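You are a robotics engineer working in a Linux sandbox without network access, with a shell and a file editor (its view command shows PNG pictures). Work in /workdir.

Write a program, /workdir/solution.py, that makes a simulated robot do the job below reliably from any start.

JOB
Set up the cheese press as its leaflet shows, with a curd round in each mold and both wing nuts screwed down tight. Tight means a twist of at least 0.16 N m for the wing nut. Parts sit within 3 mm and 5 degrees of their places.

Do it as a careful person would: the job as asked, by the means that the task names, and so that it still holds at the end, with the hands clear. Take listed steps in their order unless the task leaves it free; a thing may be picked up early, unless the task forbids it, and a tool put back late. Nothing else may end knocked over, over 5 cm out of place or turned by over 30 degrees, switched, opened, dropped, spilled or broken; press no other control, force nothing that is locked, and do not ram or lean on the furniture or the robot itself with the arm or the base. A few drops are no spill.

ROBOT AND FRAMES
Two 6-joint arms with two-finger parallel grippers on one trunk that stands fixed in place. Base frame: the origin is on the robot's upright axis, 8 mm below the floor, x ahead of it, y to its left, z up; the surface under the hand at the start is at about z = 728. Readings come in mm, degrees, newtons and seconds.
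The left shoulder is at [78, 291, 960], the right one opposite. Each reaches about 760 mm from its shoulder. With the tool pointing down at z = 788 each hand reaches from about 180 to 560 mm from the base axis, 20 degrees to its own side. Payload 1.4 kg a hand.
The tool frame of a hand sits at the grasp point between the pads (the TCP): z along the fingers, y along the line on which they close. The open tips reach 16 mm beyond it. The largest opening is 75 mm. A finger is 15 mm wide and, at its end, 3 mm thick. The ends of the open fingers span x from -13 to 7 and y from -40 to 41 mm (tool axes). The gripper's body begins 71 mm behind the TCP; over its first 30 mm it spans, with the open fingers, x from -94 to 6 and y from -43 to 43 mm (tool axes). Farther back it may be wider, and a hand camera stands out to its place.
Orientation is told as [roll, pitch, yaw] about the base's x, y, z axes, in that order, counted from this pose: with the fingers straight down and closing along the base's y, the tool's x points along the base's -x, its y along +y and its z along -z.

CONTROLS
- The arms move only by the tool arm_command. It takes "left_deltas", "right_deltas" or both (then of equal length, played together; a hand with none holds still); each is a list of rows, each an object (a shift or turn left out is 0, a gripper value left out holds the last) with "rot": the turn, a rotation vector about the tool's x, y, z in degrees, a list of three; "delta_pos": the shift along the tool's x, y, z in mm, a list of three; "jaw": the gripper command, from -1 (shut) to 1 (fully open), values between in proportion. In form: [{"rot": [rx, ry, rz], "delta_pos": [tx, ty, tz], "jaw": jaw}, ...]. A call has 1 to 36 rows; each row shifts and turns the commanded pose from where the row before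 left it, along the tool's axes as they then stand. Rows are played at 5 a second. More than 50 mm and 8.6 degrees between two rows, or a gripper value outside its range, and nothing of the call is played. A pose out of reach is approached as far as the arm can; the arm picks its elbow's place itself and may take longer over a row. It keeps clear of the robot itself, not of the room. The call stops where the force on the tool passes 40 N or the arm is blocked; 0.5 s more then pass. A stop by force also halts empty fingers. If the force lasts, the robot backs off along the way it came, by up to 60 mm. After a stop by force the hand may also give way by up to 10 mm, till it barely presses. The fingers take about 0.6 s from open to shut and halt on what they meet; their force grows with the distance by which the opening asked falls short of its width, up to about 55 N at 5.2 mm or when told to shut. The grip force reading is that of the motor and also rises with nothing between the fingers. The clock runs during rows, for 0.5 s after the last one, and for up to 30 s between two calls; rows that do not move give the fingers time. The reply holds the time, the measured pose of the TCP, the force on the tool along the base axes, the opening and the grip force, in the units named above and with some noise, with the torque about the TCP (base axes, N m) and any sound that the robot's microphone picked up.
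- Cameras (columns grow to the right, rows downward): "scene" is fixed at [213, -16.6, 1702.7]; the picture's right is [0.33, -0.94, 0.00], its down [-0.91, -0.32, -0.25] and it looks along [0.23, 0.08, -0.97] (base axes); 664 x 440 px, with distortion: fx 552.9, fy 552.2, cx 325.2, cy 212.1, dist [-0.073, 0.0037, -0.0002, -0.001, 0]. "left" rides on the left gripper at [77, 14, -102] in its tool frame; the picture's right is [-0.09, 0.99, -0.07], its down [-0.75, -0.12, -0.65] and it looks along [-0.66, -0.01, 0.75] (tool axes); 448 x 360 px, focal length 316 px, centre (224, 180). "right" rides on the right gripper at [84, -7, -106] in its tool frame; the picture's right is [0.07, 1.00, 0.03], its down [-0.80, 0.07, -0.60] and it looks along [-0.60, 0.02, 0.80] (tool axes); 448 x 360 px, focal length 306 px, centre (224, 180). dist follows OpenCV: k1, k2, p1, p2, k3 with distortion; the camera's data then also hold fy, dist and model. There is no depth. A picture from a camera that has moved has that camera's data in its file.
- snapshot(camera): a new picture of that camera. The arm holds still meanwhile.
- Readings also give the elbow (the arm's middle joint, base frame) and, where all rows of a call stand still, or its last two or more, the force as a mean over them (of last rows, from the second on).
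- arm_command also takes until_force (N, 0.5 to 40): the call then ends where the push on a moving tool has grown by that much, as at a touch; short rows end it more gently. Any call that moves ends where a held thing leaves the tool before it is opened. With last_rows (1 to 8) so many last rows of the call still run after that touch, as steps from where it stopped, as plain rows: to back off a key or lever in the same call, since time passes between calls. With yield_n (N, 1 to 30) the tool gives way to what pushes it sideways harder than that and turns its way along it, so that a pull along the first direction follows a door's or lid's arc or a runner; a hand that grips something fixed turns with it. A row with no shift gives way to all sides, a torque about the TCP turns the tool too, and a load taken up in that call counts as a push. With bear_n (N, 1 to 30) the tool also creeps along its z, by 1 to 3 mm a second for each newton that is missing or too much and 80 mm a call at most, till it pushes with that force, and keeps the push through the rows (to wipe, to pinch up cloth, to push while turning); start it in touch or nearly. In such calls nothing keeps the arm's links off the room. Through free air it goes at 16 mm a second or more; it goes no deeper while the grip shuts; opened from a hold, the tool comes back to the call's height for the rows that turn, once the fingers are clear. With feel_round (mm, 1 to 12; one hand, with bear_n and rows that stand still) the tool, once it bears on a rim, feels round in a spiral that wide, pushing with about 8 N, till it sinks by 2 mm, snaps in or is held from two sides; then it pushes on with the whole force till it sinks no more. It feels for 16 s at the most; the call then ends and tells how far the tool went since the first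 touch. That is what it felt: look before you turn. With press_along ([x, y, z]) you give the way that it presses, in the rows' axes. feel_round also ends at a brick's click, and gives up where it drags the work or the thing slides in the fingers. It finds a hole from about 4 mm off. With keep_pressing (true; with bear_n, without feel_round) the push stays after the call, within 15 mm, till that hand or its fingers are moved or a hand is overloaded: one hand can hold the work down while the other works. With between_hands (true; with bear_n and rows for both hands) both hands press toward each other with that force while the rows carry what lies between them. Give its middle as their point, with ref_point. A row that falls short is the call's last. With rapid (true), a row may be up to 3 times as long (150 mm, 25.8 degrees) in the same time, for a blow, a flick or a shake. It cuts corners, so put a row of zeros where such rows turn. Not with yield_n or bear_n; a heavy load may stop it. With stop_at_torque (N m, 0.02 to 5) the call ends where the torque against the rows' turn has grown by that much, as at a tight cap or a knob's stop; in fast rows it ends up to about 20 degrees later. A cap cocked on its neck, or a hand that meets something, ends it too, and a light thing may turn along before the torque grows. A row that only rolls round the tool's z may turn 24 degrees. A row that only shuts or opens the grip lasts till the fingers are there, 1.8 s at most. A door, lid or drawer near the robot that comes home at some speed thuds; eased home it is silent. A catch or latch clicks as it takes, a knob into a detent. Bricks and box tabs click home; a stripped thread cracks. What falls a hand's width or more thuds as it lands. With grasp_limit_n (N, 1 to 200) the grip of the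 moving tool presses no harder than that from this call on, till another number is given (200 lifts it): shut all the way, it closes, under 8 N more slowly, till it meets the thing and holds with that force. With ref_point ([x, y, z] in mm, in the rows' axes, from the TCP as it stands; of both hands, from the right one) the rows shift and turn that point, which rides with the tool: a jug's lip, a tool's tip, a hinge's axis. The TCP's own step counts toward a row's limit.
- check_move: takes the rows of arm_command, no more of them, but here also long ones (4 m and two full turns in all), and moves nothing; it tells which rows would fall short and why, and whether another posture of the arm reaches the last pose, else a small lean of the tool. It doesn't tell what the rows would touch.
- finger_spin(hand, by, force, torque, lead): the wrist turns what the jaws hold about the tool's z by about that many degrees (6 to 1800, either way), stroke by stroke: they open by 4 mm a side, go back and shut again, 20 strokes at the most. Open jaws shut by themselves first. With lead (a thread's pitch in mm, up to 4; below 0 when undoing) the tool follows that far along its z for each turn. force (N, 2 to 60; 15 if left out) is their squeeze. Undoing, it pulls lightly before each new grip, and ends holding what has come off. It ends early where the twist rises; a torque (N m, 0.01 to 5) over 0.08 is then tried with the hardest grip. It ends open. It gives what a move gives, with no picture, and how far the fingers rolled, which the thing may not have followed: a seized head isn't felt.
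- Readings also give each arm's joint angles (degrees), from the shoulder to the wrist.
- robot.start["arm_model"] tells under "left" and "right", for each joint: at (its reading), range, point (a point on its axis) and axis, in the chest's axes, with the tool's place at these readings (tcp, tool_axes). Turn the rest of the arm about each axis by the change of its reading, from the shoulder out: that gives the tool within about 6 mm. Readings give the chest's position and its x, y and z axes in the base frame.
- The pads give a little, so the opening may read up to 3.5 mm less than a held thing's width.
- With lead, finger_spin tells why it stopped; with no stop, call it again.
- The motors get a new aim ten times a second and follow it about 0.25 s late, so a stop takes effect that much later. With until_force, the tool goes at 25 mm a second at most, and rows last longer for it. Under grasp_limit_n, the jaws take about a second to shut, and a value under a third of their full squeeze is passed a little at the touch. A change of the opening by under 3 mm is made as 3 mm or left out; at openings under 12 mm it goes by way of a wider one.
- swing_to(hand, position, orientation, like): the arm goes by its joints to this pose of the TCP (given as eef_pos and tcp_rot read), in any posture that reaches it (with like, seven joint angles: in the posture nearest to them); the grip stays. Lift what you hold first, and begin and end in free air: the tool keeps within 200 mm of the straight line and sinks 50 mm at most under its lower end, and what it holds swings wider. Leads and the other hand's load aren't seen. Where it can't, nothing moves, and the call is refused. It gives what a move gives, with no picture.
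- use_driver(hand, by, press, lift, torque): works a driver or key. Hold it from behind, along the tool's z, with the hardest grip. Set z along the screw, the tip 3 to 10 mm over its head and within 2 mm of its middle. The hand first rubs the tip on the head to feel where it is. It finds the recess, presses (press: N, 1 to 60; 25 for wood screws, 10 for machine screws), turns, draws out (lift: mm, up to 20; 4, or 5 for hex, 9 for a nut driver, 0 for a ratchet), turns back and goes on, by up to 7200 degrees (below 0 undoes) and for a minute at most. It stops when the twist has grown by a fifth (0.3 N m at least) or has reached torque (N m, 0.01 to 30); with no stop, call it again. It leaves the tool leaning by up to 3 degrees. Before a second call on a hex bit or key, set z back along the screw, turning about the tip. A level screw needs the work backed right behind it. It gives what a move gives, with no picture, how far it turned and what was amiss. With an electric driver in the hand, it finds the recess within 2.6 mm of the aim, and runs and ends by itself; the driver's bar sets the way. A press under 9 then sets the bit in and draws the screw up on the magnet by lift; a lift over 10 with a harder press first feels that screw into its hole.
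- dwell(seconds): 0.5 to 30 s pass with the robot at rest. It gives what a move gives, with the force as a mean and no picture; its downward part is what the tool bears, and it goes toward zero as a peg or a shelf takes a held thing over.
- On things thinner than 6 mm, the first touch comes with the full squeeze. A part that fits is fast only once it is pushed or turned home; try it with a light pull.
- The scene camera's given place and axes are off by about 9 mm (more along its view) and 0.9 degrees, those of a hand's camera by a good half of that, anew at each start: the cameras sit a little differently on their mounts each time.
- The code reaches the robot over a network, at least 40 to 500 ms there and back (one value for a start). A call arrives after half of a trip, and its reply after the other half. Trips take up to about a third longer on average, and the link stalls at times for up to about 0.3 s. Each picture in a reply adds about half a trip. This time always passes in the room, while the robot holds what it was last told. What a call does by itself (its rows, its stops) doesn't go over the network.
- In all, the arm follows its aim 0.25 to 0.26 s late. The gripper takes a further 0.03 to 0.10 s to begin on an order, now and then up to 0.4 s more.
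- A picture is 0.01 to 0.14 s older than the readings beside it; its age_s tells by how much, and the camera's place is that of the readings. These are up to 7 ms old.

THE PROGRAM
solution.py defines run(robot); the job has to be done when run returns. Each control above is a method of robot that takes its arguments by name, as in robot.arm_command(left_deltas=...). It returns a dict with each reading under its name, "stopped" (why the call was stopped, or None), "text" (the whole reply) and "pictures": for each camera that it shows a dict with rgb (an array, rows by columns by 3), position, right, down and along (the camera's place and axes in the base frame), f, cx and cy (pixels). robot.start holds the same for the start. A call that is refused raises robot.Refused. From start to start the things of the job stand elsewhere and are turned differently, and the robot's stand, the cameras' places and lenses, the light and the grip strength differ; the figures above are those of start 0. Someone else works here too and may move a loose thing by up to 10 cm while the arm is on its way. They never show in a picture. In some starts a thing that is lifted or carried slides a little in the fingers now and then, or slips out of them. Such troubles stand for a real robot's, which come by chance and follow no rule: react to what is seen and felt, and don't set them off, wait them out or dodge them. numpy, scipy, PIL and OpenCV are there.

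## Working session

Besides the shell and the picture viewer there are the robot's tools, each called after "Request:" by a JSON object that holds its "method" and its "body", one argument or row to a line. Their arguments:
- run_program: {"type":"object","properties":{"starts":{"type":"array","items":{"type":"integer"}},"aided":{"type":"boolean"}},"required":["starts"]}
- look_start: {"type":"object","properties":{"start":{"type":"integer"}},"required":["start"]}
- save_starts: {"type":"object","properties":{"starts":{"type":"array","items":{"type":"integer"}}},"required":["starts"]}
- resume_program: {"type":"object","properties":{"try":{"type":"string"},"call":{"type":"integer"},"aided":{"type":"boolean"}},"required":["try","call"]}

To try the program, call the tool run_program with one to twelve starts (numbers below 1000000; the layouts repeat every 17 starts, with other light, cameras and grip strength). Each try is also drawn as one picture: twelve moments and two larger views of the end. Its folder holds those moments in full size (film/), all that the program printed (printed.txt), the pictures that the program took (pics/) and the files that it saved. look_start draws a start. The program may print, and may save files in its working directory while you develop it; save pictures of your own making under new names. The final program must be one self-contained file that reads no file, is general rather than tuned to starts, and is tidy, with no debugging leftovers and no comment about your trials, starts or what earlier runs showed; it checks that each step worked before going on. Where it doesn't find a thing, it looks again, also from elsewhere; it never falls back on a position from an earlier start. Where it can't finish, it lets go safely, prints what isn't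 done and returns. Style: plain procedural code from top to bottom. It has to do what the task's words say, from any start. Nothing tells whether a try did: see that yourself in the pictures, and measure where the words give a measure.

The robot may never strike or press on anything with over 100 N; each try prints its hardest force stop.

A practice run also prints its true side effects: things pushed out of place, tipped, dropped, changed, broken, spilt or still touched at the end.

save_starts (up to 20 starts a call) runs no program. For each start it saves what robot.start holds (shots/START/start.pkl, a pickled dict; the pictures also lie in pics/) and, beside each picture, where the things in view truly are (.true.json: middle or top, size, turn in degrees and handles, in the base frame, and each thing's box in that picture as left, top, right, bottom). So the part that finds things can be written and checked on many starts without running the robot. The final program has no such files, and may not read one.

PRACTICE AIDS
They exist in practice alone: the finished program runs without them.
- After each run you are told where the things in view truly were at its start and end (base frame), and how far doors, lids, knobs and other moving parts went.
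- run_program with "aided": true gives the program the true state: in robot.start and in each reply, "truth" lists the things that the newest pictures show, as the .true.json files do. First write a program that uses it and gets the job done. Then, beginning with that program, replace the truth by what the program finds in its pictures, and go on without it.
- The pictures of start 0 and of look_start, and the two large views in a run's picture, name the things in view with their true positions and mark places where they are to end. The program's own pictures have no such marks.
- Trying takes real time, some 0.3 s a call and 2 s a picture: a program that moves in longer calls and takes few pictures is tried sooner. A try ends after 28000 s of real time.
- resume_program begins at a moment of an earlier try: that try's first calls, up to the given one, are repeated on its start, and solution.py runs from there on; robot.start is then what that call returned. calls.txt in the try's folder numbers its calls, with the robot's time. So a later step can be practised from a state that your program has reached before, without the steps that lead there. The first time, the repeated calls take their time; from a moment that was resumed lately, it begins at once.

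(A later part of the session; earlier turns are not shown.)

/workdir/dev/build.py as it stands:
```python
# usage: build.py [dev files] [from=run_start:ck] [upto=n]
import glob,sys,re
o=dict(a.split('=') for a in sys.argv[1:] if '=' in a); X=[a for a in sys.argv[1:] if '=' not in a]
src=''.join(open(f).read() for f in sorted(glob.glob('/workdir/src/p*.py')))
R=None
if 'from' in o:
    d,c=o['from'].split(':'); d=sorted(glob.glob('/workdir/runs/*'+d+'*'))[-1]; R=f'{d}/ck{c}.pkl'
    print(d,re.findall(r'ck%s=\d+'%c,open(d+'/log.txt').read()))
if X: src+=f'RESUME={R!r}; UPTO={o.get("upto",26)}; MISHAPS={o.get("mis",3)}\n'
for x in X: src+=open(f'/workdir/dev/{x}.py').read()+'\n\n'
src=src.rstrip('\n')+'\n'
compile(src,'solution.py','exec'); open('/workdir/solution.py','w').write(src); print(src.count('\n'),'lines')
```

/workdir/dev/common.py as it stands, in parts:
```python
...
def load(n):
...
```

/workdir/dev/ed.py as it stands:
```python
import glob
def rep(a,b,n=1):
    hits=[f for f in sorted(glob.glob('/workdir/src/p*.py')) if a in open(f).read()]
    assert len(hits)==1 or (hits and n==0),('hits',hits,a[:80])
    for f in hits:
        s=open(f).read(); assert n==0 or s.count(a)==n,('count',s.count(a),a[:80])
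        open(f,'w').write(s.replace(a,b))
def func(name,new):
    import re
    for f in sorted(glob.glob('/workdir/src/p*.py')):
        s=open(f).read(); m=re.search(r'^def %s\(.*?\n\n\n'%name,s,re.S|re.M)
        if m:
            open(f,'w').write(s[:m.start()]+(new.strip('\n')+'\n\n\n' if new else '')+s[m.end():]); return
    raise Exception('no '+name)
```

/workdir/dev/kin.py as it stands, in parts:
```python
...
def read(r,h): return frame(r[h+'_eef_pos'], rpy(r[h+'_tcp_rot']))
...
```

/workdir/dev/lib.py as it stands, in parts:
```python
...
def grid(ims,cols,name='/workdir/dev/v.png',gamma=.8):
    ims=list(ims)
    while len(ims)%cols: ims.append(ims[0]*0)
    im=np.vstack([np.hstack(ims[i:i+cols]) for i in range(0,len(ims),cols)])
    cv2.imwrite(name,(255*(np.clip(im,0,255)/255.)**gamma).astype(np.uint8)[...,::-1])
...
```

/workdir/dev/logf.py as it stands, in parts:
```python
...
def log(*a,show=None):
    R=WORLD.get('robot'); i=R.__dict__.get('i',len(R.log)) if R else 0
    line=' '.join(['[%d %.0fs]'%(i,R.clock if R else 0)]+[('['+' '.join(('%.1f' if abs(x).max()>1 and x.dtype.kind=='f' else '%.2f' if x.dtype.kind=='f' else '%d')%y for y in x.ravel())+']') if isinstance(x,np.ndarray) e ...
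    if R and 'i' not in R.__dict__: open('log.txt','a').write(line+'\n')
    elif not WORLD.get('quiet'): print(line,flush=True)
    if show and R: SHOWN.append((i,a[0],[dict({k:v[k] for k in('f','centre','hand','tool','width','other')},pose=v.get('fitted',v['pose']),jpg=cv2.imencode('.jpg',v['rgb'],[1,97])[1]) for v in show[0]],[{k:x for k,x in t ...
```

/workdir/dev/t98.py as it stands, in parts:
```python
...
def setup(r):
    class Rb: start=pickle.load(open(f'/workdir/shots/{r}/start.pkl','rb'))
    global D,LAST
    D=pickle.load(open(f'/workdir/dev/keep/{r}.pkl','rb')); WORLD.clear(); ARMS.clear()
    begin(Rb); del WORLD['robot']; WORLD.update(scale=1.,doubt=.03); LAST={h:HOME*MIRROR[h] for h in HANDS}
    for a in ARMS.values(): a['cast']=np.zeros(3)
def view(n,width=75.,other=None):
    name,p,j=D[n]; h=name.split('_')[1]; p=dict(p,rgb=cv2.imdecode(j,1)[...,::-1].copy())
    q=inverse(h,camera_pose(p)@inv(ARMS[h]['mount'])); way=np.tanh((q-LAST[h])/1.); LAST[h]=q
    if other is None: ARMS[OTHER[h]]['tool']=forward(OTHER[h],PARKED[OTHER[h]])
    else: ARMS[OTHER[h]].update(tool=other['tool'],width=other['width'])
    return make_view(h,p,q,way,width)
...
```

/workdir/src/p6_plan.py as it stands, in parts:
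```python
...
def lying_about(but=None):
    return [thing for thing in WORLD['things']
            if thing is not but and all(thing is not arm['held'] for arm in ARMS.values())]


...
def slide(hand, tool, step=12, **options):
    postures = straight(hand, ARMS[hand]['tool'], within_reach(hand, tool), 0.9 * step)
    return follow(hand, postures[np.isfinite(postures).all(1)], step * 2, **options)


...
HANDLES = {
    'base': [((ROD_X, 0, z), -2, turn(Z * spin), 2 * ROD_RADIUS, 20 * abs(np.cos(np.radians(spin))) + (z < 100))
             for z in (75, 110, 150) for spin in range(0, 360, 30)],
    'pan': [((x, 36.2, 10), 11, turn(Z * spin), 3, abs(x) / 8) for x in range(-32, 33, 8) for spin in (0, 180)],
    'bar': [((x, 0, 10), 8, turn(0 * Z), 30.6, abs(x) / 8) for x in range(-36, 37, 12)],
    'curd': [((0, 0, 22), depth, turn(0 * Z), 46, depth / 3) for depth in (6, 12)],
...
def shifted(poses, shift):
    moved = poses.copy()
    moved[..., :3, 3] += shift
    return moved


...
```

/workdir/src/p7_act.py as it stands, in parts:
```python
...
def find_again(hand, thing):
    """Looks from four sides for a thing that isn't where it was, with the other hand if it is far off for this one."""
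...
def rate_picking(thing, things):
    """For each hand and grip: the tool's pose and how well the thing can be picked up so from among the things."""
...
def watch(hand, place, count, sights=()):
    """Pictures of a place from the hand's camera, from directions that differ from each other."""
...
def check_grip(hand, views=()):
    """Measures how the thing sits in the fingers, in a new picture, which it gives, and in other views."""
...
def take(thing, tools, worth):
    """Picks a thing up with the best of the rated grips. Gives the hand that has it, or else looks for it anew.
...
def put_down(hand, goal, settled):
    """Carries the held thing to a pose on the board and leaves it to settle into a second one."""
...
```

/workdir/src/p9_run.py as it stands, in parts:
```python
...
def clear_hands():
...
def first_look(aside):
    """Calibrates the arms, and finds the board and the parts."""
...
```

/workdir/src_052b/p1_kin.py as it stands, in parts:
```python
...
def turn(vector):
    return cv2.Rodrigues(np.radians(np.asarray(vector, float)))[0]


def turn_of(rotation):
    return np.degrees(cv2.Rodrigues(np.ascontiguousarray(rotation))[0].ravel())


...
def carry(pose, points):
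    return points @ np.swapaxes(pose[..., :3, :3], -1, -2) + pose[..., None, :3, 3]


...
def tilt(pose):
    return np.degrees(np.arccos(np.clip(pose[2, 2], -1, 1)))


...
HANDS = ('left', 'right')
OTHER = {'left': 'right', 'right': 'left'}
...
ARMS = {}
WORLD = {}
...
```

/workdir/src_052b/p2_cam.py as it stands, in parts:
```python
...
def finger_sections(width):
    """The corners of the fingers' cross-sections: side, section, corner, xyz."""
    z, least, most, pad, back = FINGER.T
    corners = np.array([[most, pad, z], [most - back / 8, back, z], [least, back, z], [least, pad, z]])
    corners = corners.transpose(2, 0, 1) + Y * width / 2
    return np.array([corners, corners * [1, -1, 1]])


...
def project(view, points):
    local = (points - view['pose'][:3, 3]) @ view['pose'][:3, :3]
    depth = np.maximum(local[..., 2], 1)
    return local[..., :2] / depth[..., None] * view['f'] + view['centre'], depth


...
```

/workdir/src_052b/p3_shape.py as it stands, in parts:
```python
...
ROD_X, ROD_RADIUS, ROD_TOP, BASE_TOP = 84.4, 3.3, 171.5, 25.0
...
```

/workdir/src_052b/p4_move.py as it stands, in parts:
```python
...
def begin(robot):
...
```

Request:
{"method": "run_program", "body": {
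  "starts": [232,235,247,264],
  "aided": true
}}

```text
start 232: the program did not end by itself; ended at 461 s after 214 calls; force stops 0; side effects: none; picture: runs/056_start232/film.png
truly, at the start (base frame, mm): press base middle [654.0, -19.0, 818.0], turned -153.0 degrees; drip pan middle [489.0, 8.0, 741.0], turned 74.0 degrees; pressure bar middle [391.0, 12.0, 739.0], turned 75.0 degrees; curd round middle [551.0, 168.0, 749.0], turned 111.0 degrees; cheese mold middle [698.0, 205.0, 760.0], turned -16.0 degrees; wooden follower middle [450.0, 196.0, 751.0], turned 78.0 degrees; blue spring middle [335.0, -87.0, 732.0], turned 135.0 degrees; thick washer middle [374.0, 149.0, 735.0], turned -8.0 degrees; curd round middle [458.0, -170.0, 749.0], turned -131.0 degrees; cheese mold middle [604.0, -276.0, 760.0], turned 107.0 degrees; wooden follower middle [514.0, -197.0, 751.0], turned 33.0 degrees; blue spring middle [408.0, -171.0, 743.0], turned 75.0 degrees; thick washer middle [369.0, -192.0, 735.0], turned 162.0 degrees; wing nut middle [583.0, 249.0, 738.0], turned -73.0 degrees; wing nut middle [372.0, -244.0, 740.0], turned -148.0 degrees; napkin middle [398.0, -381.0, 739.0], its own corners [[483.0, -315.0, 723.0], [324.0, -314.0, 723.0], [353.0, -423.0, 734.0], [475.0, -414.0, 729.0]], 22% lying open
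truly, at the end (base frame, mm): press base middle [405.0, -22.0, 819.0], turned -80.0 degrees; drip pan middle [554.0, 83.0, 741.0], turned 31.0 degrees; pressure bar middle [455.0, 243.0, 739.0], turned -179.0 degrees; curd round middle [551.0, 168.0, 749.0], turned 111.0 degrees; cheese mold middle [698.0, 205.0, 760.0], turned -16.0 degrees; wooden follower middle [450.0, 196.0, 751.0], turned 78.0 degrees; blue spring middle [335.0, -87.0, 732.0], turned 135.0 degrees; thick washer middle [374.0, 149.0, 735.0], turned -8.0 degrees; curd round middle [458.0, -170.0, 749.0], turned -131.0 degrees; cheese mold middle [604.0, -276.0, 760.0], turned 107.0 degrees; wooden follower middle [514.0, -197.0, 751.0], turned 33.0 degrees; blue spring middle [408.0, -171.0, 743.0], turned 75.0 degrees; thick washer middle [369.0, -192.0, 735.0], turned 162.0 degrees; wing nut middle [583.0, 252.0, 738.0], turned -73.0 degrees; wing nut middle [372.0, -244.0, 740.0], turned -148.0 degrees; blue work board middle [519.0, -7.0, 724.0], turned -95.0 degrees
truly, parts that move: door lever turns from 0 (shut) to 40 (open) degrees: -0 at the start, -0 to -0 on the way, -0 at the end
Mishap at step 1: the base slid in the fingers.
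Mishap at step 1: the left arm does not reach.
real 846 s, robot 521 s
Traceback (most recent call last):
  File "solution.py", line 2563, in run
    try: _run(R)
         ~~~~^^^
  File "solution.py", line 2469, in run
    work()
    ~~~~^^
  File "solution.py", line 2459, in work
    if not succeeds(next_step):
           ~~~~~~~~^^^^^^^^^^^
  File "solution.py", line 2528, in succeeds
    try: action(*a); return True
         ~~~~~~^^^^
  File "solution.py", line 2537, in next_step
    if WORLD['base']: raise KeyboardInterrupt('base only')
                      ^^^^^^^^^^^^^^^^^^^^^^^^^^^^^^^^^^^^
KeyboardInterrupt: base only

start 235: the program did not end by itself; ended at 261 s after 127 calls; force stops 0; side effects: none; picture: runs/056_start235/film.png
truly, at the start (base frame, mm): press base middle [663.0, 50.0, 822.0], turned -21.0 degrees; drip pan middle [488.0, 45.0, 747.0], turned 87.0 degrees; pressure bar middle [410.0, 62.0, 745.0], turned 90.0 degrees; curd round middle [478.0, -107.0, 755.0], turned -79.0 degrees; cheese mold middle [683.0, 268.0, 766.0], turned 93.0 degrees; wooden follower middle [532.0, 270.0, 757.0], turned -32.0 degrees; blue spring middle [359.0, 287.0, 738.0], turned 138.0 degrees; thick washer middle [355.0, 218.0, 730.0], turned 121.0 degrees; curd round middle [670.0, -249.0, 751.0], turned 176.0 degrees; cheese mold middle [612.0, -138.0, 766.0], turned -83.0 degrees; wooden follower middle [545.0, -215.0, 757.0], turned 108.0 degrees; blue spring middle [403.0, -113.0, 749.0], turned 127.0 degrees; thick washer middle [393.0, -162.0, 741.0], turned 109.0 degrees; wing nut middle [449.0, 304.0, 745.0], turned -97.0 degrees; wing nut middle [410.0, -193.0, 747.0], turned -11.0 degrees; pepper shaker middle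 [313.0, -451.0, 756.0], turned 167.0 degrees
truly, at the end (base frame, mm): press base middle [409.0, 26.0, 824.0], turned -100.0 degrees; drip pan middle [466.0, 208.0, 747.0], turned 150.0 degrees; pressure bar middle [536.0, -108.0, 745.0], turned 60.0 degrees; curd round middle [478.0, -107.0, 755.0], turned -79.0 degrees; cheese mold middle [683.0, 268.0, 766.0], turned 93.0 degrees; wooden follower middle [532.0, 270.0, 757.0], turned -32.0 degrees; blue spring middle [359.0, 287.0, 738.0], turned 138.0 degrees; thick washer middle [355.0, 218.0, 730.0], turned 121.0 degrees; curd round middle [670.0, -249.0, 751.0], turned 176.0 degrees; cheese mold middle [612.0, -138.0, 766.0], turned -83.0 degrees; wooden follower middle [545.0, -215.0, 757.0], turned 108.0 degrees; blue spring middle [403.0, -113.0, 749.0], turned 127.0 degrees; thick washer middle [393.0, -162.0, 741.0], turned 109.0 degrees; wing nut middle [448.0, 301.0, 745.0], turned -97.0 degrees; wing nut middle [410.0, -193.0, 747.0], turned -11.0 degrees; blue work board middle [520.0, 43.0, 731.0], turned -93.0 degrees
real 480 s, robot 287 s
Traceback (most recent call last):
  File "solution.py", line 2563, in run
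    try: _run(R)
         ~~~~^^^
  File "solution.py", line 2469, in run
    work()
    ~~~~^^
  File "solution.py", line 2459, in work
    if not succeeds(next_step):
           ~~~~~~~~^^^^^^^^^^^
  File "solution.py", line 2528, in succeeds
    try: action(*a); return True
         ~~~~~~^^^^
  File "solution.py", line 2537, in next_step
    if WORLD['base']: raise KeyboardInterrupt('base only')
                      ^^^^^^^^^^^^^^^^^^^^^^^^^^^^^^^^^^^^
KeyboardInterrupt: base only

start 247: the program did not end by itself; ended at 266 s after 142 calls; force stops 0; side effects: the hand isn't clear of press base; picture: runs/056_start247/film.png
truly, at the start (base frame, mm): press base middle [648.0, -155.0, 812.0], turned 9.0 degrees; drip pan middle [453.0, -111.0, 735.0], turned 86.0 degrees; pressure bar middle [361.0, -85.0, 733.0], turned 74.0 degrees; curd round middle [560.0, -325.0, 743.0], turned -79.0 degrees; cheese mold middle [614.0, 108.0, 754.0], turned -143.0 degrees; wooden follower middle [321.0, 148.0, 740.0], turned -86.0 degrees; blue spring middle [503.0, 101.0, 737.0], turned -110.0 degrees; thick washer middle [402.0, 79.0, 729.0], turned 26.0 degrees; curd round middle [405.0, 146.0, 743.0], turned 33.0 degrees; cheese mold middle [649.0, -337.0, 754.0], turned 101.0 degrees; wooden follower middle [420.0, -236.0, 745.0], turned -38.0 degrees; blue spring middle [338.0, -256.0, 737.0], turned 98.0 degrees; thick washer middle [375.0, -295.0, 729.0], turned 71.0 degrees; wing nut middle [675.0, 16.0, 733.0], turned -76.0 degrees; wing nut middle [371.0, -327.0, 733.0], turned 3.0 degrees; folded red t-shirt middle [458.0, 297.0, 744.0], turned -92.0 degrees
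truly, at the end (base frame, mm): press base middle [375.0, -6.0, 813.0], turned 91.0 degrees; drip pan middle [497.0, -238.0, 735.0], turned -90.0 degrees; pressure bar middle [381.0, -177.0, 733.0], turned 30.0 degrees; curd round middle [560.0, -325.0, 743.0], turned -79.0 degrees; cheese mold middle [614.0, 108.0, 754.0], turned -143.0 degrees; wooden follower middle [321.0, 148.0, 740.0], turned -86.0 degrees; blue spring middle [503.0, 101.0, 737.0], turned -110.0 degrees; curd round middle [405.0, 146.0, 743.0], turned 33.0 degrees; cheese mold middle [649.0, -337.0, 754.0], turned 101.0 degrees; wooden follower middle [420.0, -236.0, 745.0], turned -38.0 degrees; blue spring middle [338.0, -256.0, 737.0], turned 98.0 degrees; thick washer middle [375.0, -295.0, 729.0], turned 71.0 degrees; wing nut middle [674.0, 18.0, 733.0], turned -76.0 degrees; wing nut middle [374.0, -327.0, 733.0], turned 3.0 degrees; folded red t-shirt middle [458.0, 297.0, 744.0], turned -92.0 degrees; blue work board middle [499.0, -109.0, 718.0], turned -94.0 degrees
real 534 s, robot 308 s
Traceback (most recent call last):
  File "solution.py", line 2563, in run
    try: _run(R)
         ~~~~^^^
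  File "solution.py", line 2469, in run
    work()
    ~~~~^^
  File "solution.py", line 2459, in work
    if not succeeds(next_step):
           ~~~~~~~~^^^^^^^^^^^
  File "solution.py", line 2528, in succeeds
    try: action(*a); return True
         ~~~~~~^^^^
  File "solution.py", line 2537, in next_step
    if WORLD['base']: raise KeyboardInterrupt('base only')
                      ^^^^^^^^^^^^^^^^^^^^^^^^^^^^^^^^^^^^
KeyboardInterrupt: base only

start 264: the program did not end by itself; ended at 264 s after 143 calls; force stops 0; side effects: the hand isn't clear of press base; picture: runs/056_start264/film.png
truly, at the start (base frame, mm): press base middle [648.0, -155.0, 812.0], turned 9.0 degrees; drip pan middle [453.0, -111.0, 735.0], turned 86.0 degrees; pressure bar middle [361.0, -85.0, 733.0], turned 74.0 degrees; curd round middle [560.0, -325.0, 743.0], turned -79.0 degrees; cheese mold middle [614.0, 109.0, 754.0], turned -143.0 degrees; wooden follower middle [321.0, 148.0, 740.0], turned -86.0 degrees; blue spring middle [503.0, 101.0, 737.0], turned -110.0 degrees; thick washer middle [402.0, 79.0, 729.0], turned 26.0 degrees; curd round middle [404.0, 147.0, 743.0], turned 33.0 degrees; cheese mold middle [649.0, -336.0, 754.0], turned 101.0 degrees; wooden follower middle [420.0, -236.0, 745.0], turned -38.0 degrees; blue spring middle [338.0, -256.0, 737.0], turned 98.0 degrees; thick washer middle [375.0, -295.0, 729.0], turned 71.0 degrees; wing nut middle [675.0, 16.0, 733.0], turned -76.0 degrees; wing nut middle [371.0, -327.0, 733.0], turned 3.0 degrees; folded red t-shirt middle [458.0, 297.0, 744.0], turned -92.0 degrees
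truly, at the end (base frame, mm): press base middle [379.0, -8.0, 813.0], turned 90.0 degrees; drip pan middle [480.0, -285.0, 735.0], turned 60.0 degrees; pressure bar middle [388.0, -175.0, 733.0], turned 15.0 degrees; curd round middle [560.0, -325.0, 743.0], turned -79.0 degrees; cheese mold middle [614.0, 109.0, 754.0], turned -143.0 degrees; wooden follower middle [321.0, 148.0, 740.0], turned -86.0 degrees; blue spring middle [503.0, 101.0, 737.0], turned -110.0 degrees; thick washer middle [371.0, -249.0, 729.0], turned 81.0 degrees; curd round middle [404.0, 147.0, 743.0], turned 33.0 degrees; cheese mold middle [649.0, -336.0, 754.0], turned 101.0 degrees; wooden follower middle [420.0, -236.0, 745.0], turned -38.0 degrees; blue spring middle [338.0, -256.0, 737.0], turned 98.0 degrees; thick washer middle [375.0, -295.0, 729.0], turned 71.0 degrees; wing nut middle [674.0, 19.0, 733.0], turned -76.0 degrees; wing nut middle [374.0, -327.0, 733.0], turned 3.0 degrees; blue work board middle [499.0, -109.0, 718.0], turned -94.0 degrees
real 524 s, robot 314 s
Traceback (most recent call last):
  File "solution.py", line 2563, in run
    try: _run(R)
         ~~~~^^^
  File "solution.py", line 2469, in run
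    work()
    ~~~~^^
  File "solution.py", line 2459, in work
    if not succeeds(next_step):
           ~~~~~~~~^^^^^^^^^^^
  File "solution.py", line 2528, in succeeds
    try: action(*a); return True
         ~~~~~~^^^^
  File "solution.py", line 2537, in next_step
    if WORLD['base']: raise KeyboardInterrupt('base only')
                      ^^^^^^^^^^^^^^^^^^^^^^^^^^^^^^^^^^^^
KeyboardInterrupt: base only
```

```bash
cd /workdir/dev; python final.py; for s in 232 235 247 264; do echo == $s; sed -n '/take base/,$p' ../runs/056_start$s/log.txt | grep -E "take|still|closed|grip|down|moved|MISHAP|goal| at " | cut -c1-150 | head -34; done
```

```text
undefined set() long 0
2444 lines
== 232
[115 240s] take base [635.6 -24.6 814.7] tilt 1 left 462 -7.5 [0.33 -0.69 -0.65] 
[117 246s] still base [1.0 0.3 1.7] [0.68 0.69 0.65 0.68 0.63 0.59 0.61] 35 1.001
[119 248s] still base [-0.64 -0.27 -0.01] [0.69 0.66 0.68 0.62 0.59 0.61 0.61] 36 1.001
[122 253s] at [-1.6 2.4 -0.1]
[123 255s] closed base 7.00 6.76
[126 258s] grip base [6.4 -6.6 -2.3] [-9.1 -5.0 -10.5] [0.66] [21]
[126 258s] goal left -1.9 [390.0 -21.0 726.5]
[131 277s] grip base [-21.6 11.2 28.9] [18.2 1.3 18.3] [0.00 0.57] [22 234]
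[131 277s] MISHAP the base slid in the fingers
[136 287s] grip base [-48.1 3.2 26.1] [-7.0 -26.7 -10.1] [0.39] [77]
[136 287s] MISHAP the left arm does not reach
[189 390s] take base [413.6 -29.2 824.5] tilt 4 right 467 -3.8 [0.04 0.06 -1.00] 
[191 423s] still base [-3.7 -2.9 4.5] [0.70 0.77 0.78 0.70 0.70 0.65 0.65] 215 1.003
[193 425s] still base [1.1 0.9 0.4] [0.79 0.79 0.70 0.69 0.65 0.66 0.76] 208 1.003
[196 430s] at [1.2 -1.1 1.5]
[197 432s] closed base 7.00 6.76
[200 435s] grip base [0.7 -3.0 2.8] [1.2 0.2 -0.3] [0.76] [180]
[200 435s] goal right -1.7 [390.0 -21.0 726.5]
[204 446s] grip base [0.41 -0.15 -0.17] [0.06 0.38 -0.01] [0.75 0.50] [180 198]
[207 452s] down [-1.8 -3.6 2.8] [6.4 0.8 0.4]
[208 454s] down [-1.5 -3.6 1.9] [5.9 1.2 6.6]
[214 460s] moved base [-0.5 -4.5 1.2] [-0.06 -0.13 -0.81] [0.67 0.54] [217 232]
== 235
[101 206s] take base [649.7 46.8 818.9] tilt 1 right 360 -9.1 [0.27 0.72 -0.64] 
[103 210s] still base [1.4 2.0 1.7] [0.67 0.59 0.55 0.61 0.64 0.62 0.63] 62 1.001
[105 213s] still base [-0.90 0.48 -0.43] [0.59 0.55 0.63 0.67 0.64 0.66 0.71] 67 1.001
[108 218s] at [-5.3 -3.3 -2.4]
[109 220s] closed base 6.80 6.63
[112 223s] grip base [4.0 2.3 -1.0] [-0.9 1.6 1.0] [0.74] [45]
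[112 223s] goal right -2.1 [399.0 24.0 733.1]
[117 243s] grip base [0.0 0.0 4.5] [-0.2 -2.3 -0.1] [0.78 0.50] [48 222]
[120 251s] down [0.3 0.7 3.6] [-0.2 -0.7 -2.4]
[121 253s] down [2.1 1.1 2.2] [-0.9 2.6 2.2]
[127 260s] moved base [-0.3 1.1 0.4] [0.10 -0.13 -0.19] [0.63 0.65] [33 230]
== 247
[117 218s] take base [635.2 -161.1 806.6] tilt 1 right 61 -6.6 [-0.07 0.34 -0.94] 
[119 224s] still base [1.7 1.6 1.4] [0.68 0.66 0.55 0.61 0.63 0.60 0.69] 139 1.001
[121 226s] still base [0.11 -0.11 -0.88] [0.67 0.56 0.61 0.63 0.60 0.69 0.67] 124 1.001
[124 231s] at [-0.0 1.4 -2.2]
[125 232s] closed base 7.00 6.76
[128 236s] grip base [-0.02 -0.58 0.08] [0.25 0.25 0.39] [0.77] [70]
[128 236s] goal right -1.8 [363.0 -12.0 719.9]
[133 252s] grip base [-1.7 0.0 0.3] [0.09 -0.73 0.33] [0.71 0.50] [72 206]
[136 259s] down [0.4 1.3 1.6] [0.2 0.1 -2.3]
[142 265s] moved base [0.1 1.5 0.6] [-0.14 0.01 0.63] [0.61 0.65] [152 212]
== 264
[119 216s] take base [633.6 -160.1 806.6] tilt 1 right 61 -6.6 [-0.07 0.34 -0.94] 
[121 222s] still base [3.4 0.9 1.4] [0.70 0.64 0.74 0.67 0.64 0.64 0.75] 127 1.001
[123 224s] still base [-0.81 0.41 0.35] [0.65 0.74 0.67 0.65 0.64 0.76 0.77] 86 1.001
[124 226s] at [-1.4 -1.1 0.9]
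[125 228s] closed base 7.00 6.74
[128 231s] grip base [0.54 -0.81 0.49] [0.43 0.02 -0.04] [0.87] [59]
[128 231s] goal right -1.9 [363.0 -12.0 718.8]
[133 248s] grip base [0.11 0.25 -0.40] [0.06 -0.06 0.15] [0.86 0.45] [59 170]
[136 255s] down [1.9 -0.2 2.6] [1.8 -0.6 -2.0]
[137 257s] down [1.9 -0.2 2.2] [-0.20 -0.90 -0.60]
[143 263s] moved base [2.7 -1.5 1.0] [-0.23 -0.09 -0.52] [0.69 0.60] [140 177]
```

```bash
cd /workdir/dev; cat > t109.py <<'E'
import glob,pickle,re
for d in sorted(glob.glob('/workdir/runs/0[3-5]*')):
    try: L=open(d+'/log.txt').read(); S,R=pickle.load(open(d+'/rec.pkl','rb'))
    except Exception: continue
    m=re.search(r'take base \[(.*?)\] tilt \d+ (\w+) (\d+)',L); c=re.search(r'\[(\d+) \d+s\] closed base (\S+) (\S+)',L)
    if not m or not c or 'stock' not in L: continue
    k=int(m[3]); new=d.split('/')[-1]>='056'; z=((75,110,150) if new else (110,150))[k//17//12]
    g=re.findall(r'grip base \[.*?\] \[(.*?)\]',L)[:2]
    o=R[int(c[1])][2]
    print(d[-12:],m[2][0],'z%d s%d p%d'%(z,k//17%12*30,k%17*10-80),'F%.0f'%o[m[2]+'_finger_force'],'scale %.2f'%(float(c[3])/6.6),[round(sum(float(x)**2 for x in s.split())**.5) for s in g],'slips',len(re.findall('MISHAP.*(slid|slipped)',L)))
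E
python t109.py; python sh.py 056_start232 122 126 131 136 both=1 2>&1 | tail -3; cat sh.py | head -30
```

```text
032_start136 l z150 s270 p-10 F55 scale 1.02 [1, 1] slips 1
032_start138 l z150 s270 p-40 F51 scale 0.99 [1, 1] slips 0
032_start141 l z110 s90 p-40 F57 scale 0.98 [1, 9] slips 1
032_start144 r z150 s90 p-20 F60 scale 1.02 [1, 0] slips 0
033_start146 l z110 s270 p-60 F54 scale 1.01 [2, 1] slips 0
033_start147 l z150 s90 p-50 F57 scale 1.03 [1, 1] slips 1
033_start150 r z110 s270 p-50 F52 scale 1.01 [1, 1] slips 0
033_start152 l z150 s270 p-20 F54 scale 0.99 [1, 0] slips 0
034_start143 r z150 s90 p-40 F59 scale 1.02 [1, 0] slips 0
034_start148 r z150 s90 p-30 F52 scale 1.01 [1, 1] slips 0
034_start149 l z150 s90 p-30 F1 scale 1.02 [6, 0] slips 1
034_start151 l z150 s270 p-20 F50 scale 0.97 [1, 0] slips 0
035_start139 l z150 s270 p-10 F54 scale 0.98 [1, 0] slips 2
035_start140 l z150 s270 p-20 F54 scale 0.97 [0, 1] slips 1
035_start145 l z110 s90 p-70 F53 scale 1.02 [2, 2] slips 0
035_start160 r z150 s90 p-40 F59 scale 1.02 [1, 0] slips 0
036_start163 l z110 s270 p-60 F54 scale 1.01 [1, 3] slips 1
036_start164 l z150 s90 p-50 F57 scale 1.03 [4, 3] slips 0
036_start167 r z110 s270 p-50 F52 scale 1.01 [2, 1] slips 1
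036_start169 l z150 s270 p-20 F54 scale 0.99 [1, 0] slips 0
038_start166 r z150 s270 p-30 F57 scale 1.02 [1, 1] slips 3
038_start170 l z150 s270 p-10 F55 scale 1.02 [0, 0] slips 0
038_start174 l z150 s270 p-20 F54 scale 0.97 [1, 0] slips 0
038_start186 l z150 s270 p-20 F54 scale 0.99 [1, 0] slips 0
039_start171 l z150 s270 p-40 F52 scale 1.02 [1, 1] slips 1
039_start172 l z150 s270 p-40 F51 scale 0.99 [1, 0] slips 0
039_start173 l z150 s270 p-10 F54 scale 0.98 [1, 0] slips 0
039_start175 l z110 s90 p-40 F57 scale 0.98 [1, 0] slips 1
039_start176 r z150 s270 p-30 F1 scale 1.02 [9, 7] slips 2
039_start177 r z150 s90 p-40 F59 scale 1.02 [1, 0] slips 0
043_start184 r z110 s270 p-50 F52 scale 1.01 [1, 0] slips 1
043_start185 l z150 s270 p-20 F50 scale 0.97 [1, 0] slips 3
043_start187 l z150 s270 p-10 F55 scale 1.02 [1, 0] slips 0
043_start191 l z150 s270 p-20 F53 scale 0.97 [1, 0] slips 0
043_start194 r z150 s90 p-40 F59 scale 1.02 [1, 3] slips 0
043_start196 l z110 s90 p-70 F53 scale 1.02 [3, 10] slips 2
044_start197 r z110 s90 p-40 F54 scale 1.01 [4, 8] slips 3
044_start200 r z150 s270 p-30 F57 scale 1.02 [1, 0] slips 0
044_start203 l z150 s270 p-20 F54 scale 0.99 [1, 1] slips 2
044_start204 l z150 s270 p-10 F55 scale 1.02 [1, 0] slips 0
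044_start211 r z150 s90 p-40 F59 scale 1.02 [1, 2] slips 1
044_start213 l z110 s90 p-70 F53 scale 1.02 [9, 6] slips 0
045_start205 l z150 s270 p-40 F53 scale 1.02 [2, 1] slips 1
045_start206 l z150 s270 p-40 F51 scale 0.98 [1, 1] slips 0
045_start207 l z150 s270 p-10 F54 scale 0.98 [1, 0] slips 1
045_start209 l z110 s90 p-40 F57 scale 0.98 [1, 0] slips 0
045_start210 r z150 s270 p-30 F57 scale 1.02 [1, 0] slips 1
045_start212 r z150 s90 p-20 F60 scale 1.02 [1, 0] slips 0
051_start227 r z150 s270 p-30 F57 scale 1.02 [1, 0] slips 0
051_start230 r z150 s120 p-30 F53 scale 1.02 [13, 7] slips 1
051_start247 r z150 s120 p-40 F53 scale 1.02 [18, 3] slips 1
051_start264 r z150 s120 p-40 F53 scale 1.02 [7, 9] slips 1
056_start232 l z150 s90 p-50 F57 scale 1.02 [15, 26] slips 1
056_start235 r z110 s270 p-50 F52 scale 1.00 [2, 2] slips 0
056_start247 r z75 s90 p20 F53 scale 1.02 [1, 1] slips 0
056_start264 r z75 s90 p20 F53 scale 1.02 [0, 0] slips 0
# usage: sh.py run_start i j k ... [r=radius s=size c=cols both=1]: overlays of logged pictures
from lib import *
S=pickle.load(open(sorted(glob.glob(f'/workdir/runs/*{sys.argv[1]}'))[-1]+'/shown.pkl','rb')); I=[]
o=dict(a.split('=') for a in sys.argv[2:] if '=' in a)
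for i,a,vs,ts in S:
    if str(i) in sys.argv[2:]:
        for v in vs:
            v['rgb']=cv2.imdecode(v['jpg'],1); v['free']=gripper_free(v)
            for dots in ([0,1] if 'both' in o else [int(o.get('d',1))]):
                im=overlay(v,ts,int(o.get('s',400)),r=float(o.get('r',0)) or max(30,SHAPES[ts[0]['kind']]['reach']*1.1),dots=dots); cv2.putText(im,f'{i} {a} {v["hand"]}',(4,14),0,.5,(255,255,0),1); I.append(im)
grid(I,min(len(I),int(o.get('c',4))))
```

```bash
cd /workdir/dev; cat > t110.py <<'E'
from t98 import *
ims=[]
for r,ns in (('232',((5,75),(18,75),(411,25))),('235',((5,75),(18,75),(45,6.8)))):
    setup(r); A,W=pickle.load(open(f'cache/u{r}.pkl','rb')); ARMS.update(A); WORLD.update(W)
    for h in HANDS: print(r,h,ARMS[h]['calibration'][:12],ARMS[h]['mount'][:3,3])
    for n,w in ns:
        v=view(n,w); im=cv2.resize((255*(v['rgb']/255.)**.5).astype(np.uint8),None,fx=1.5,fy=1.5,interpolation=cv2.INTER_CUBIC)
        for side in finger_sections(w):
            for c in range(4):
                p=(project(v,carry(v['tool'],side[:,c]))[0]+.5)*1.5-.5
                cv2.polylines(im,[(p*16).astype(np.int32)],False,(255,0,0),1,cv2.LINE_AA,4)
        ims.append(im[170:,20:650])
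grid(ims,3,gamma=1)
E
python t110.py
```

```text
232 left [-0.14 -0.25  0.27  1.69 -1.97 -0.93  8.93 -1.15  1.19  0.   -0.11 -0.01] [  83.15    6.92 -100.09]
232 right [ 0.36 -0.38  0.64  2.6  -0.91 -0.24  1.27  0.3  -4.5   0.39 -0.28 -0.04] [  87.92   -3.06 -102.9 ]
235 left [-0.53 -0.01 -0.01  1.13  0.92  0.4  -4.74  2.31 -1.    0.22  0.26  0.29] [  81.01    7.65 -104.34]
235 right [ 0.38 -0.18  0.18  1.51 -1.13  1.59  3.55  2.3   1.26  0.19 -0.27 -0.36] [  80.29  -12.16 -104.14]
```

View /workdir/dev/v.png

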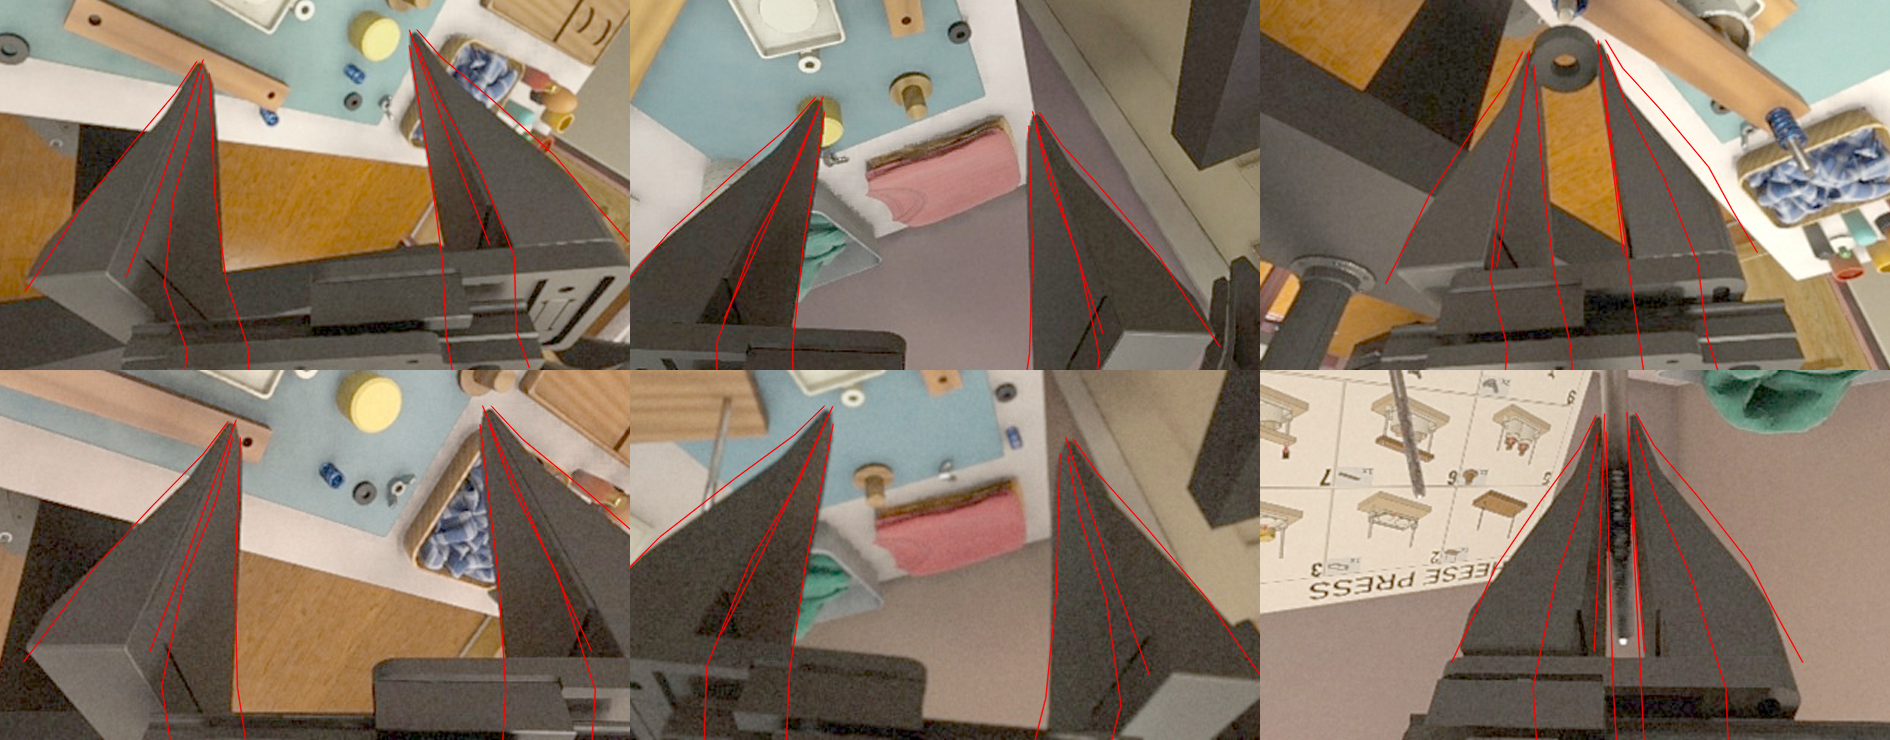

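```bash
cd /workdir/dev; cat > x11.py <<'E'
def run(robot):
    begin(robot); first_look(0)
    b=WORLD['things'][0]; home=b['pose']
    for z,depth in ((75,-2),(110,-10),(110,-2),(110,4),(150,-2)):
        HANDLES['base']=[((ROD_X,0,z),depth,turn(Z*s),2*ROD_RADIUS,0) for s in (90,270)]
        try:
            hand=None
            for _ in range(2):
                hand=hand or take(b,*rate_picking(b,lying_about()))
            a=ARMS[hand]; t=a['tool']; t1=tilt(b['pose'])
            for d in (-40*X,-40*X+30*Y,0*X): slide(hand,shifted(t,d),8,rest=0)
            check_grip(hand,watch(OTHER[hand],b['pose'][:3,3],1))
            print(z,depth,hand,t[:3,2],'tilt %.1f %.1f'%(t1,tilt(b['pose'])),turn_of(b['pose'][:3,:3]@b['source'][:3,:3].T),b['scores'],b['shown'],a['width'])
            put_down(hand,home,home)
        except RuntimeError as e:
            print(z,depth,'MISHAP',e); clear_hands(); find_again('right',b)
E
python build.py logf ck x6 x11 rec from=056_start232:0
```

```text
/workdir/runs/056_start232 ['ck0=54']
2578 lines
```

Request:
{"method": "resume_program", "body": {
  "try": "056_start232",
  "call": 54,
  "aided": true
}}

```text
start 232: the program ran to its end; ended at 121 s after 0 calls; force stops 0; side effects: none; picture: runs/057_start232/film.png
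truly, at the start (base frame, mm): press base middle [654.0, -19.0, 818.0], turned -153.0 degrees; drip pan middle [489.0, 8.0, 741.0], turned 74.0 degrees; pressure bar middle [391.0, 12.0, 739.0], turned 75.0 degrees; curd round middle [551.0, 168.0, 749.0], turned 111.0 degrees; cheese mold middle [698.0, 205.0, 760.0], turned -16.0 degrees; wooden follower middle [450.0, 196.0, 751.0], turned 78.0 degrees; blue spring middle [335.0, -87.0, 732.0], turned 135.0 degrees; thick washer middle [374.0, 149.0, 735.0], turned -8.0 degrees; curd round middle [458.0, -170.0, 749.0], turned -131.0 degrees; cheese mold middle [604.0, -276.0, 760.0], turned 107.0 degrees; wooden follower middle [514.0, -197.0, 751.0], turned 33.0 degrees; blue spring middle [408.0, -171.0, 743.0], turned 75.0 degrees; thick washer middle [369.0, -192.0, 735.0], turned 162.0 degrees; wing nut middle [583.0, 249.0, 738.0], turned -73.0 degrees; wing nut middle [372.0, -244.0, 740.0], turned -148.0 degrees; napkin middle [398.0, -381.0, 739.0], its own corners [[483.0, -315.0, 723.0], [324.0, -314.0, 723.0], [353.0, -423.0, 734.0], [475.0, -414.0, 729.0]], 22% lying open
truly, at the end (base frame, mm): press base middle [654.0, -19.0, 818.0], turned -153.0 degrees; drip pan middle [489.0, 8.0, 741.0], turned 74.0 degrees; pressure bar middle [391.0, 12.0, 739.0], turned 75.0 degrees; curd round middle [551.0, 168.0, 749.0], turned 111.0 degrees; cheese mold middle [698.0, 205.0, 760.0], turned -16.0 degrees; wooden follower middle [450.0, 196.0, 751.0], turned 78.0 degrees; blue spring middle [335.0, -87.0, 732.0], turned 135.0 degrees; thick washer middle [374.0, 149.0, 735.0], turned -8.0 degrees; curd round middle [458.0, -170.0, 749.0], turned -131.0 degrees; cheese mold middle [604.0, -276.0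, 760.0], turned 107.0 degrees; wooden follower middle [514.0, -197.0, 751.0], turned 33.0 degrees; blue spring middle [408.0, -171.0, 743.0], turned 75.0 degrees; thick washer middle [369.0, -192.0, 735.0], turned 162.0 degrees; wing nut middle [583.0, 249.0, 738.0], turned -73.0 degrees; wing nut middle [372.0, -244.0, 740.0], turned -148.0 degrees; napkin middle [398.0, -381.0, 739.0], its own corners [[483.0, -315.0, 723.0], [324.0, -314.0, 723.0], [353.0, -423.0, 734.0], [475.0, -414.0, 729.0]], 22% lying open
Traceback (most recent call last):
  File "solution.py", line 2575, in run
    try: _run(R)
         ~~~~^^^
  File "solution.py", line 2536, in run
    begin(robot); first_look(0)
    ~~~~~^^^^^^^
  File "solution.py", line 792, in begin
    mount=inv(forward(hand, angles)) @ camera_pose(robot.start['pictures'][hand]))
                                                   ~~~~~~~~~~~~~~~~~~~~~~~^^^^^^
KeyError: 'left'
real 0 s, robot 0 s
```

```bash
cd /workdir/dev; sed -i 's/begin(robot); first_look(0)/restore(robot,RESUME)/' x11.py; python build.py logf ck x6 x11 rec from=056_start232:0
```

```text
/workdir/runs/056_start232 ['ck0=54']
2578 lines
```

Request:
{"method": "resume_program", "body": {
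  "try": "056_start232",
  "call": 54,
  "aided": true
}}

```text
start 232: the program ran to its end; ended at 410 s after 160 calls; force stops 0; side effects: none; picture: runs/058_start232/film.png
truly, at the start (base frame, mm): press base middle [654.0, -19.0, 818.0], turned -153.0 degrees; drip pan middle [489.0, 8.0, 741.0], turned 74.0 degrees; pressure bar middle [391.0, 12.0, 739.0], turned 75.0 degrees; curd round middle [551.0, 168.0, 749.0], turned 111.0 degrees; cheese mold middle [698.0, 205.0, 760.0], turned -16.0 degrees; wooden follower middle [450.0, 196.0, 751.0], turned 78.0 degrees; blue spring middle [335.0, -87.0, 732.0], turned 135.0 degrees; thick washer middle [374.0, 149.0, 735.0], turned -8.0 degrees; curd round middle [458.0, -170.0, 749.0], turned -131.0 degrees; cheese mold middle [604.0, -276.0, 760.0], turned 107.0 degrees; wooden follower middle [514.0, -197.0, 751.0], turned 33.0 degrees; blue spring middle [408.0, -171.0, 743.0], turned 75.0 degrees; thick washer middle [369.0, -192.0, 735.0], turned 162.0 degrees; wing nut middle [583.0, 249.0, 738.0], turned -73.0 degrees; wing nut middle [372.0, -244.0, 740.0], turned -148.0 degrees; napkin middle [398.0, -381.0, 739.0], its own corners [[483.0, -315.0, 723.0], [324.0, -314.0, 723.0], [353.0, -423.0, 734.0], [475.0, -414.0, 729.0]], 22% lying open
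truly, at the end (base frame, mm): press base middle [651.0, -21.0, 818.0], turned -154.0 degrees; drip pan middle [479.0, 14.0, 741.0], turned 73.0 degrees; pressure bar middle [391.0, 12.0, 739.0], turned 75.0 degrees; curd round middle [551.0, 168.0, 749.0], turned 111.0 degrees; cheese mold middle [698.0, 205.0, 760.0], turned -16.0 degrees; wooden follower middle [450.0, 196.0, 751.0], turned 78.0 degrees; blue spring middle [335.0, -87.0, 732.0], turned 135.0 degrees; thick washer middle [374.0, 149.0, 735.0], turned -8.0 degrees; curd round middle [458.0, -170.0, 749.0], turned -131.0 degrees; cheese mold middle [604.0, -276.0, 760.0], turned 107.0 degrees; wooden follower middle [514.0, -197.0, 751.0], turned 33.0 degrees; blue spring middle [408.0, -171.0, 743.0], turned 75.0 degrees; thick washer middle [369.0, -192.0, 735.0], turned 162.0 degrees; wing nut middle [583.0, 252.0, 738.0], turned -73.0 degrees; wing nut middle [372.0, -244.0, 740.0], turned -148.0 degrees; clothespin middle [747.0, -137.0, 726.0], turned -104.0 degrees
75 -2 left [ 0.37 -0.78 -0.5 ] tilt 2.5 2.9 [-0.81  1.72  0.08] [0.62 0.54] [ 58 173] 7.0
110 -10 left [ 0.37 -0.77 -0.52] tilt 2.8 3.2 [-0.52  1.91 -1.4 ] [0.71 0.55] [ 33 176] 5.8
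110 -2 left [ 0.33 -0.66 -0.67] tilt 3.1 3.5 [-1.3   2.06 -1.51] [0.71 0.55] [ 56 178] 7.0
110 4 left [ 0.34 -0.67 -0.66] tilt 2.8 3.2 [-1.64  1.62 -0.82] [0.75 0.56] [ 46 180] 7.0
150 -2 left [ 0.34 -0.67 -0.66] tilt 6.6 5.2 [-2.5   3.47 -4.8 ] [0.71 0.64] [ 26 201] 7.0
real 478 s, robot 442 s
```

```bash
cd /workdir/dev; cat > e72.py <<'E'
from ed import *
rep("""20 * abs(np.cos(np.radians(spin))) + (z < 100))
             for z in (75, 110, 150) for spin""","""20 * abs(np.cos(np.radians(spin))) + handicap)
             for z, handicap in ((75, 0.6), (110, 0), (150, 0.5)) for spin""")
E
python e72.py; python final.py; (python dry.py 102 103 104 105 106 107 108 109 110 v > /tmp/a.txt 2>&1 &  python dry.py 111 112 113 114 115 116 117 118 v > /tmp/b.txt 2>&1; wait); cat /tmp/a.txt /tmp/b.txt | grep -E "^1|  base|FAIL|cpu|Error" | paste - - - | cut -c1-170
```

```text
undefined set() long 0
2444 lines
102	   base [455.96  -6.86 831.51] tilt 0 right 466 -4.7 [ 0.17 -0.02 -0.98] 	   cpu 42 s, motion 1369 s, undone 0
103	   base [628.57  53.41 808.73] tilt 0 left 360 -5.3 [ 0.77  0.03 -0.64] 	   cpu 49 s, motion 1485 s, undone 0
104	   base [618.69  36.45 816.26] tilt 0 left 361 -4.9 [ 0.63 -0.12 -0.77] 	   cpu 45 s, motion 1485 s, undone 0
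105	   base [506.06  44.12 818.34] tilt 0 left 568 -4.7 [ 0.16  0.07 -0.99] 	   cpu 86 s, motion 1436 s, undone 0
106	   base [561.25 111.4  808.04] tilt 0 left 567 -4.7 [ 0.34 -0.03 -0.94] 	   cpu 53 s, motion 1468 s, undone 0
107	   base [637.11  30.17 821.27] tilt 1 left 259 -5.6 [ 0.09 -0.63 -0.77] 	   cpu 44 s, motion 1435 s, undone 0
108	   base [577.36 -90.58 820.5 ] tilt 1 right 360 -6.0 [-0.08  0.76 -0.64] 	   cpu 50 s, motion 1416 s, undone 0
109	   base [605.18  -6.7  826.21] tilt 0 right 258 -5.3 [ 0.75  0.14 -0.64] 	   cpu 65 s, motion 1465 s, undone 0
110	   base [525.3  -14.31 823.28] tilt 0 right 465 -5.0 [ 0.33 -0.09 -0.94] 	   cpu 45 s, motion 1409 s, undone 0
111	   base [ 633.24 -160.88  813.89] tilt 1 right 61 -6.3 [-0.07  0.34 -0.94] 	   cpu 56 s, motion 1513 s, undone 0
112	   base [648.12 -47.55 819.63] tilt 0 right 258 -5.6 [ 0.63 -0.43 -0.65] 	   cpu 46 s, motion 1491 s, undone 0
113	   base [638.6  -24.82 819.15] tilt 1 left 258 -7.6 [ 0.32 -0.69 -0.65] 	   cpu 66 s, motion 1439 s, undone 0
114	   base [563.33 -39.32 818.33] tilt 0 right 464 -5.1 [ 0.5   0.02 -0.86] 	   cpu 50 s, motion 1453 s, undone 0
115	   base [555.62 -25.94 818.39] tilt 1 right 566 -5.7 [-0.06  0.5  -0.86] 	   cpu 46 s, motion 1403 s, undone 0
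116	   base [650.01  48.2  819.16] tilt 1 right 360 -9.2 [ 0.27  0.71 -0.64] 	   cpu 66 s, motion 1432 s, undone 0
117	   base [499.5   -7.2  822.08] tilt 0 left 567 -4.7 [ 0.34 -0.08 -0.94] 	   cpu 50 s, motion 1487 s, undone 0
118	   base [532.78 100.84 815.98] tilt 0 left 567 -4.8 [ 0.34  0.05 -0.94] 	   cpu 45 s, motion 1483 s, undone 0
```

```bash
cd /workdir/dev; rm -rf ../src_052b; cp -r ../src ../src_059; cp ../solution.py final_059.py; grep -c "log(" ../solution.py; df -h /workdir | tail -1
```

```text
2
/dev/vda        252G   22G   60G  27% /
```

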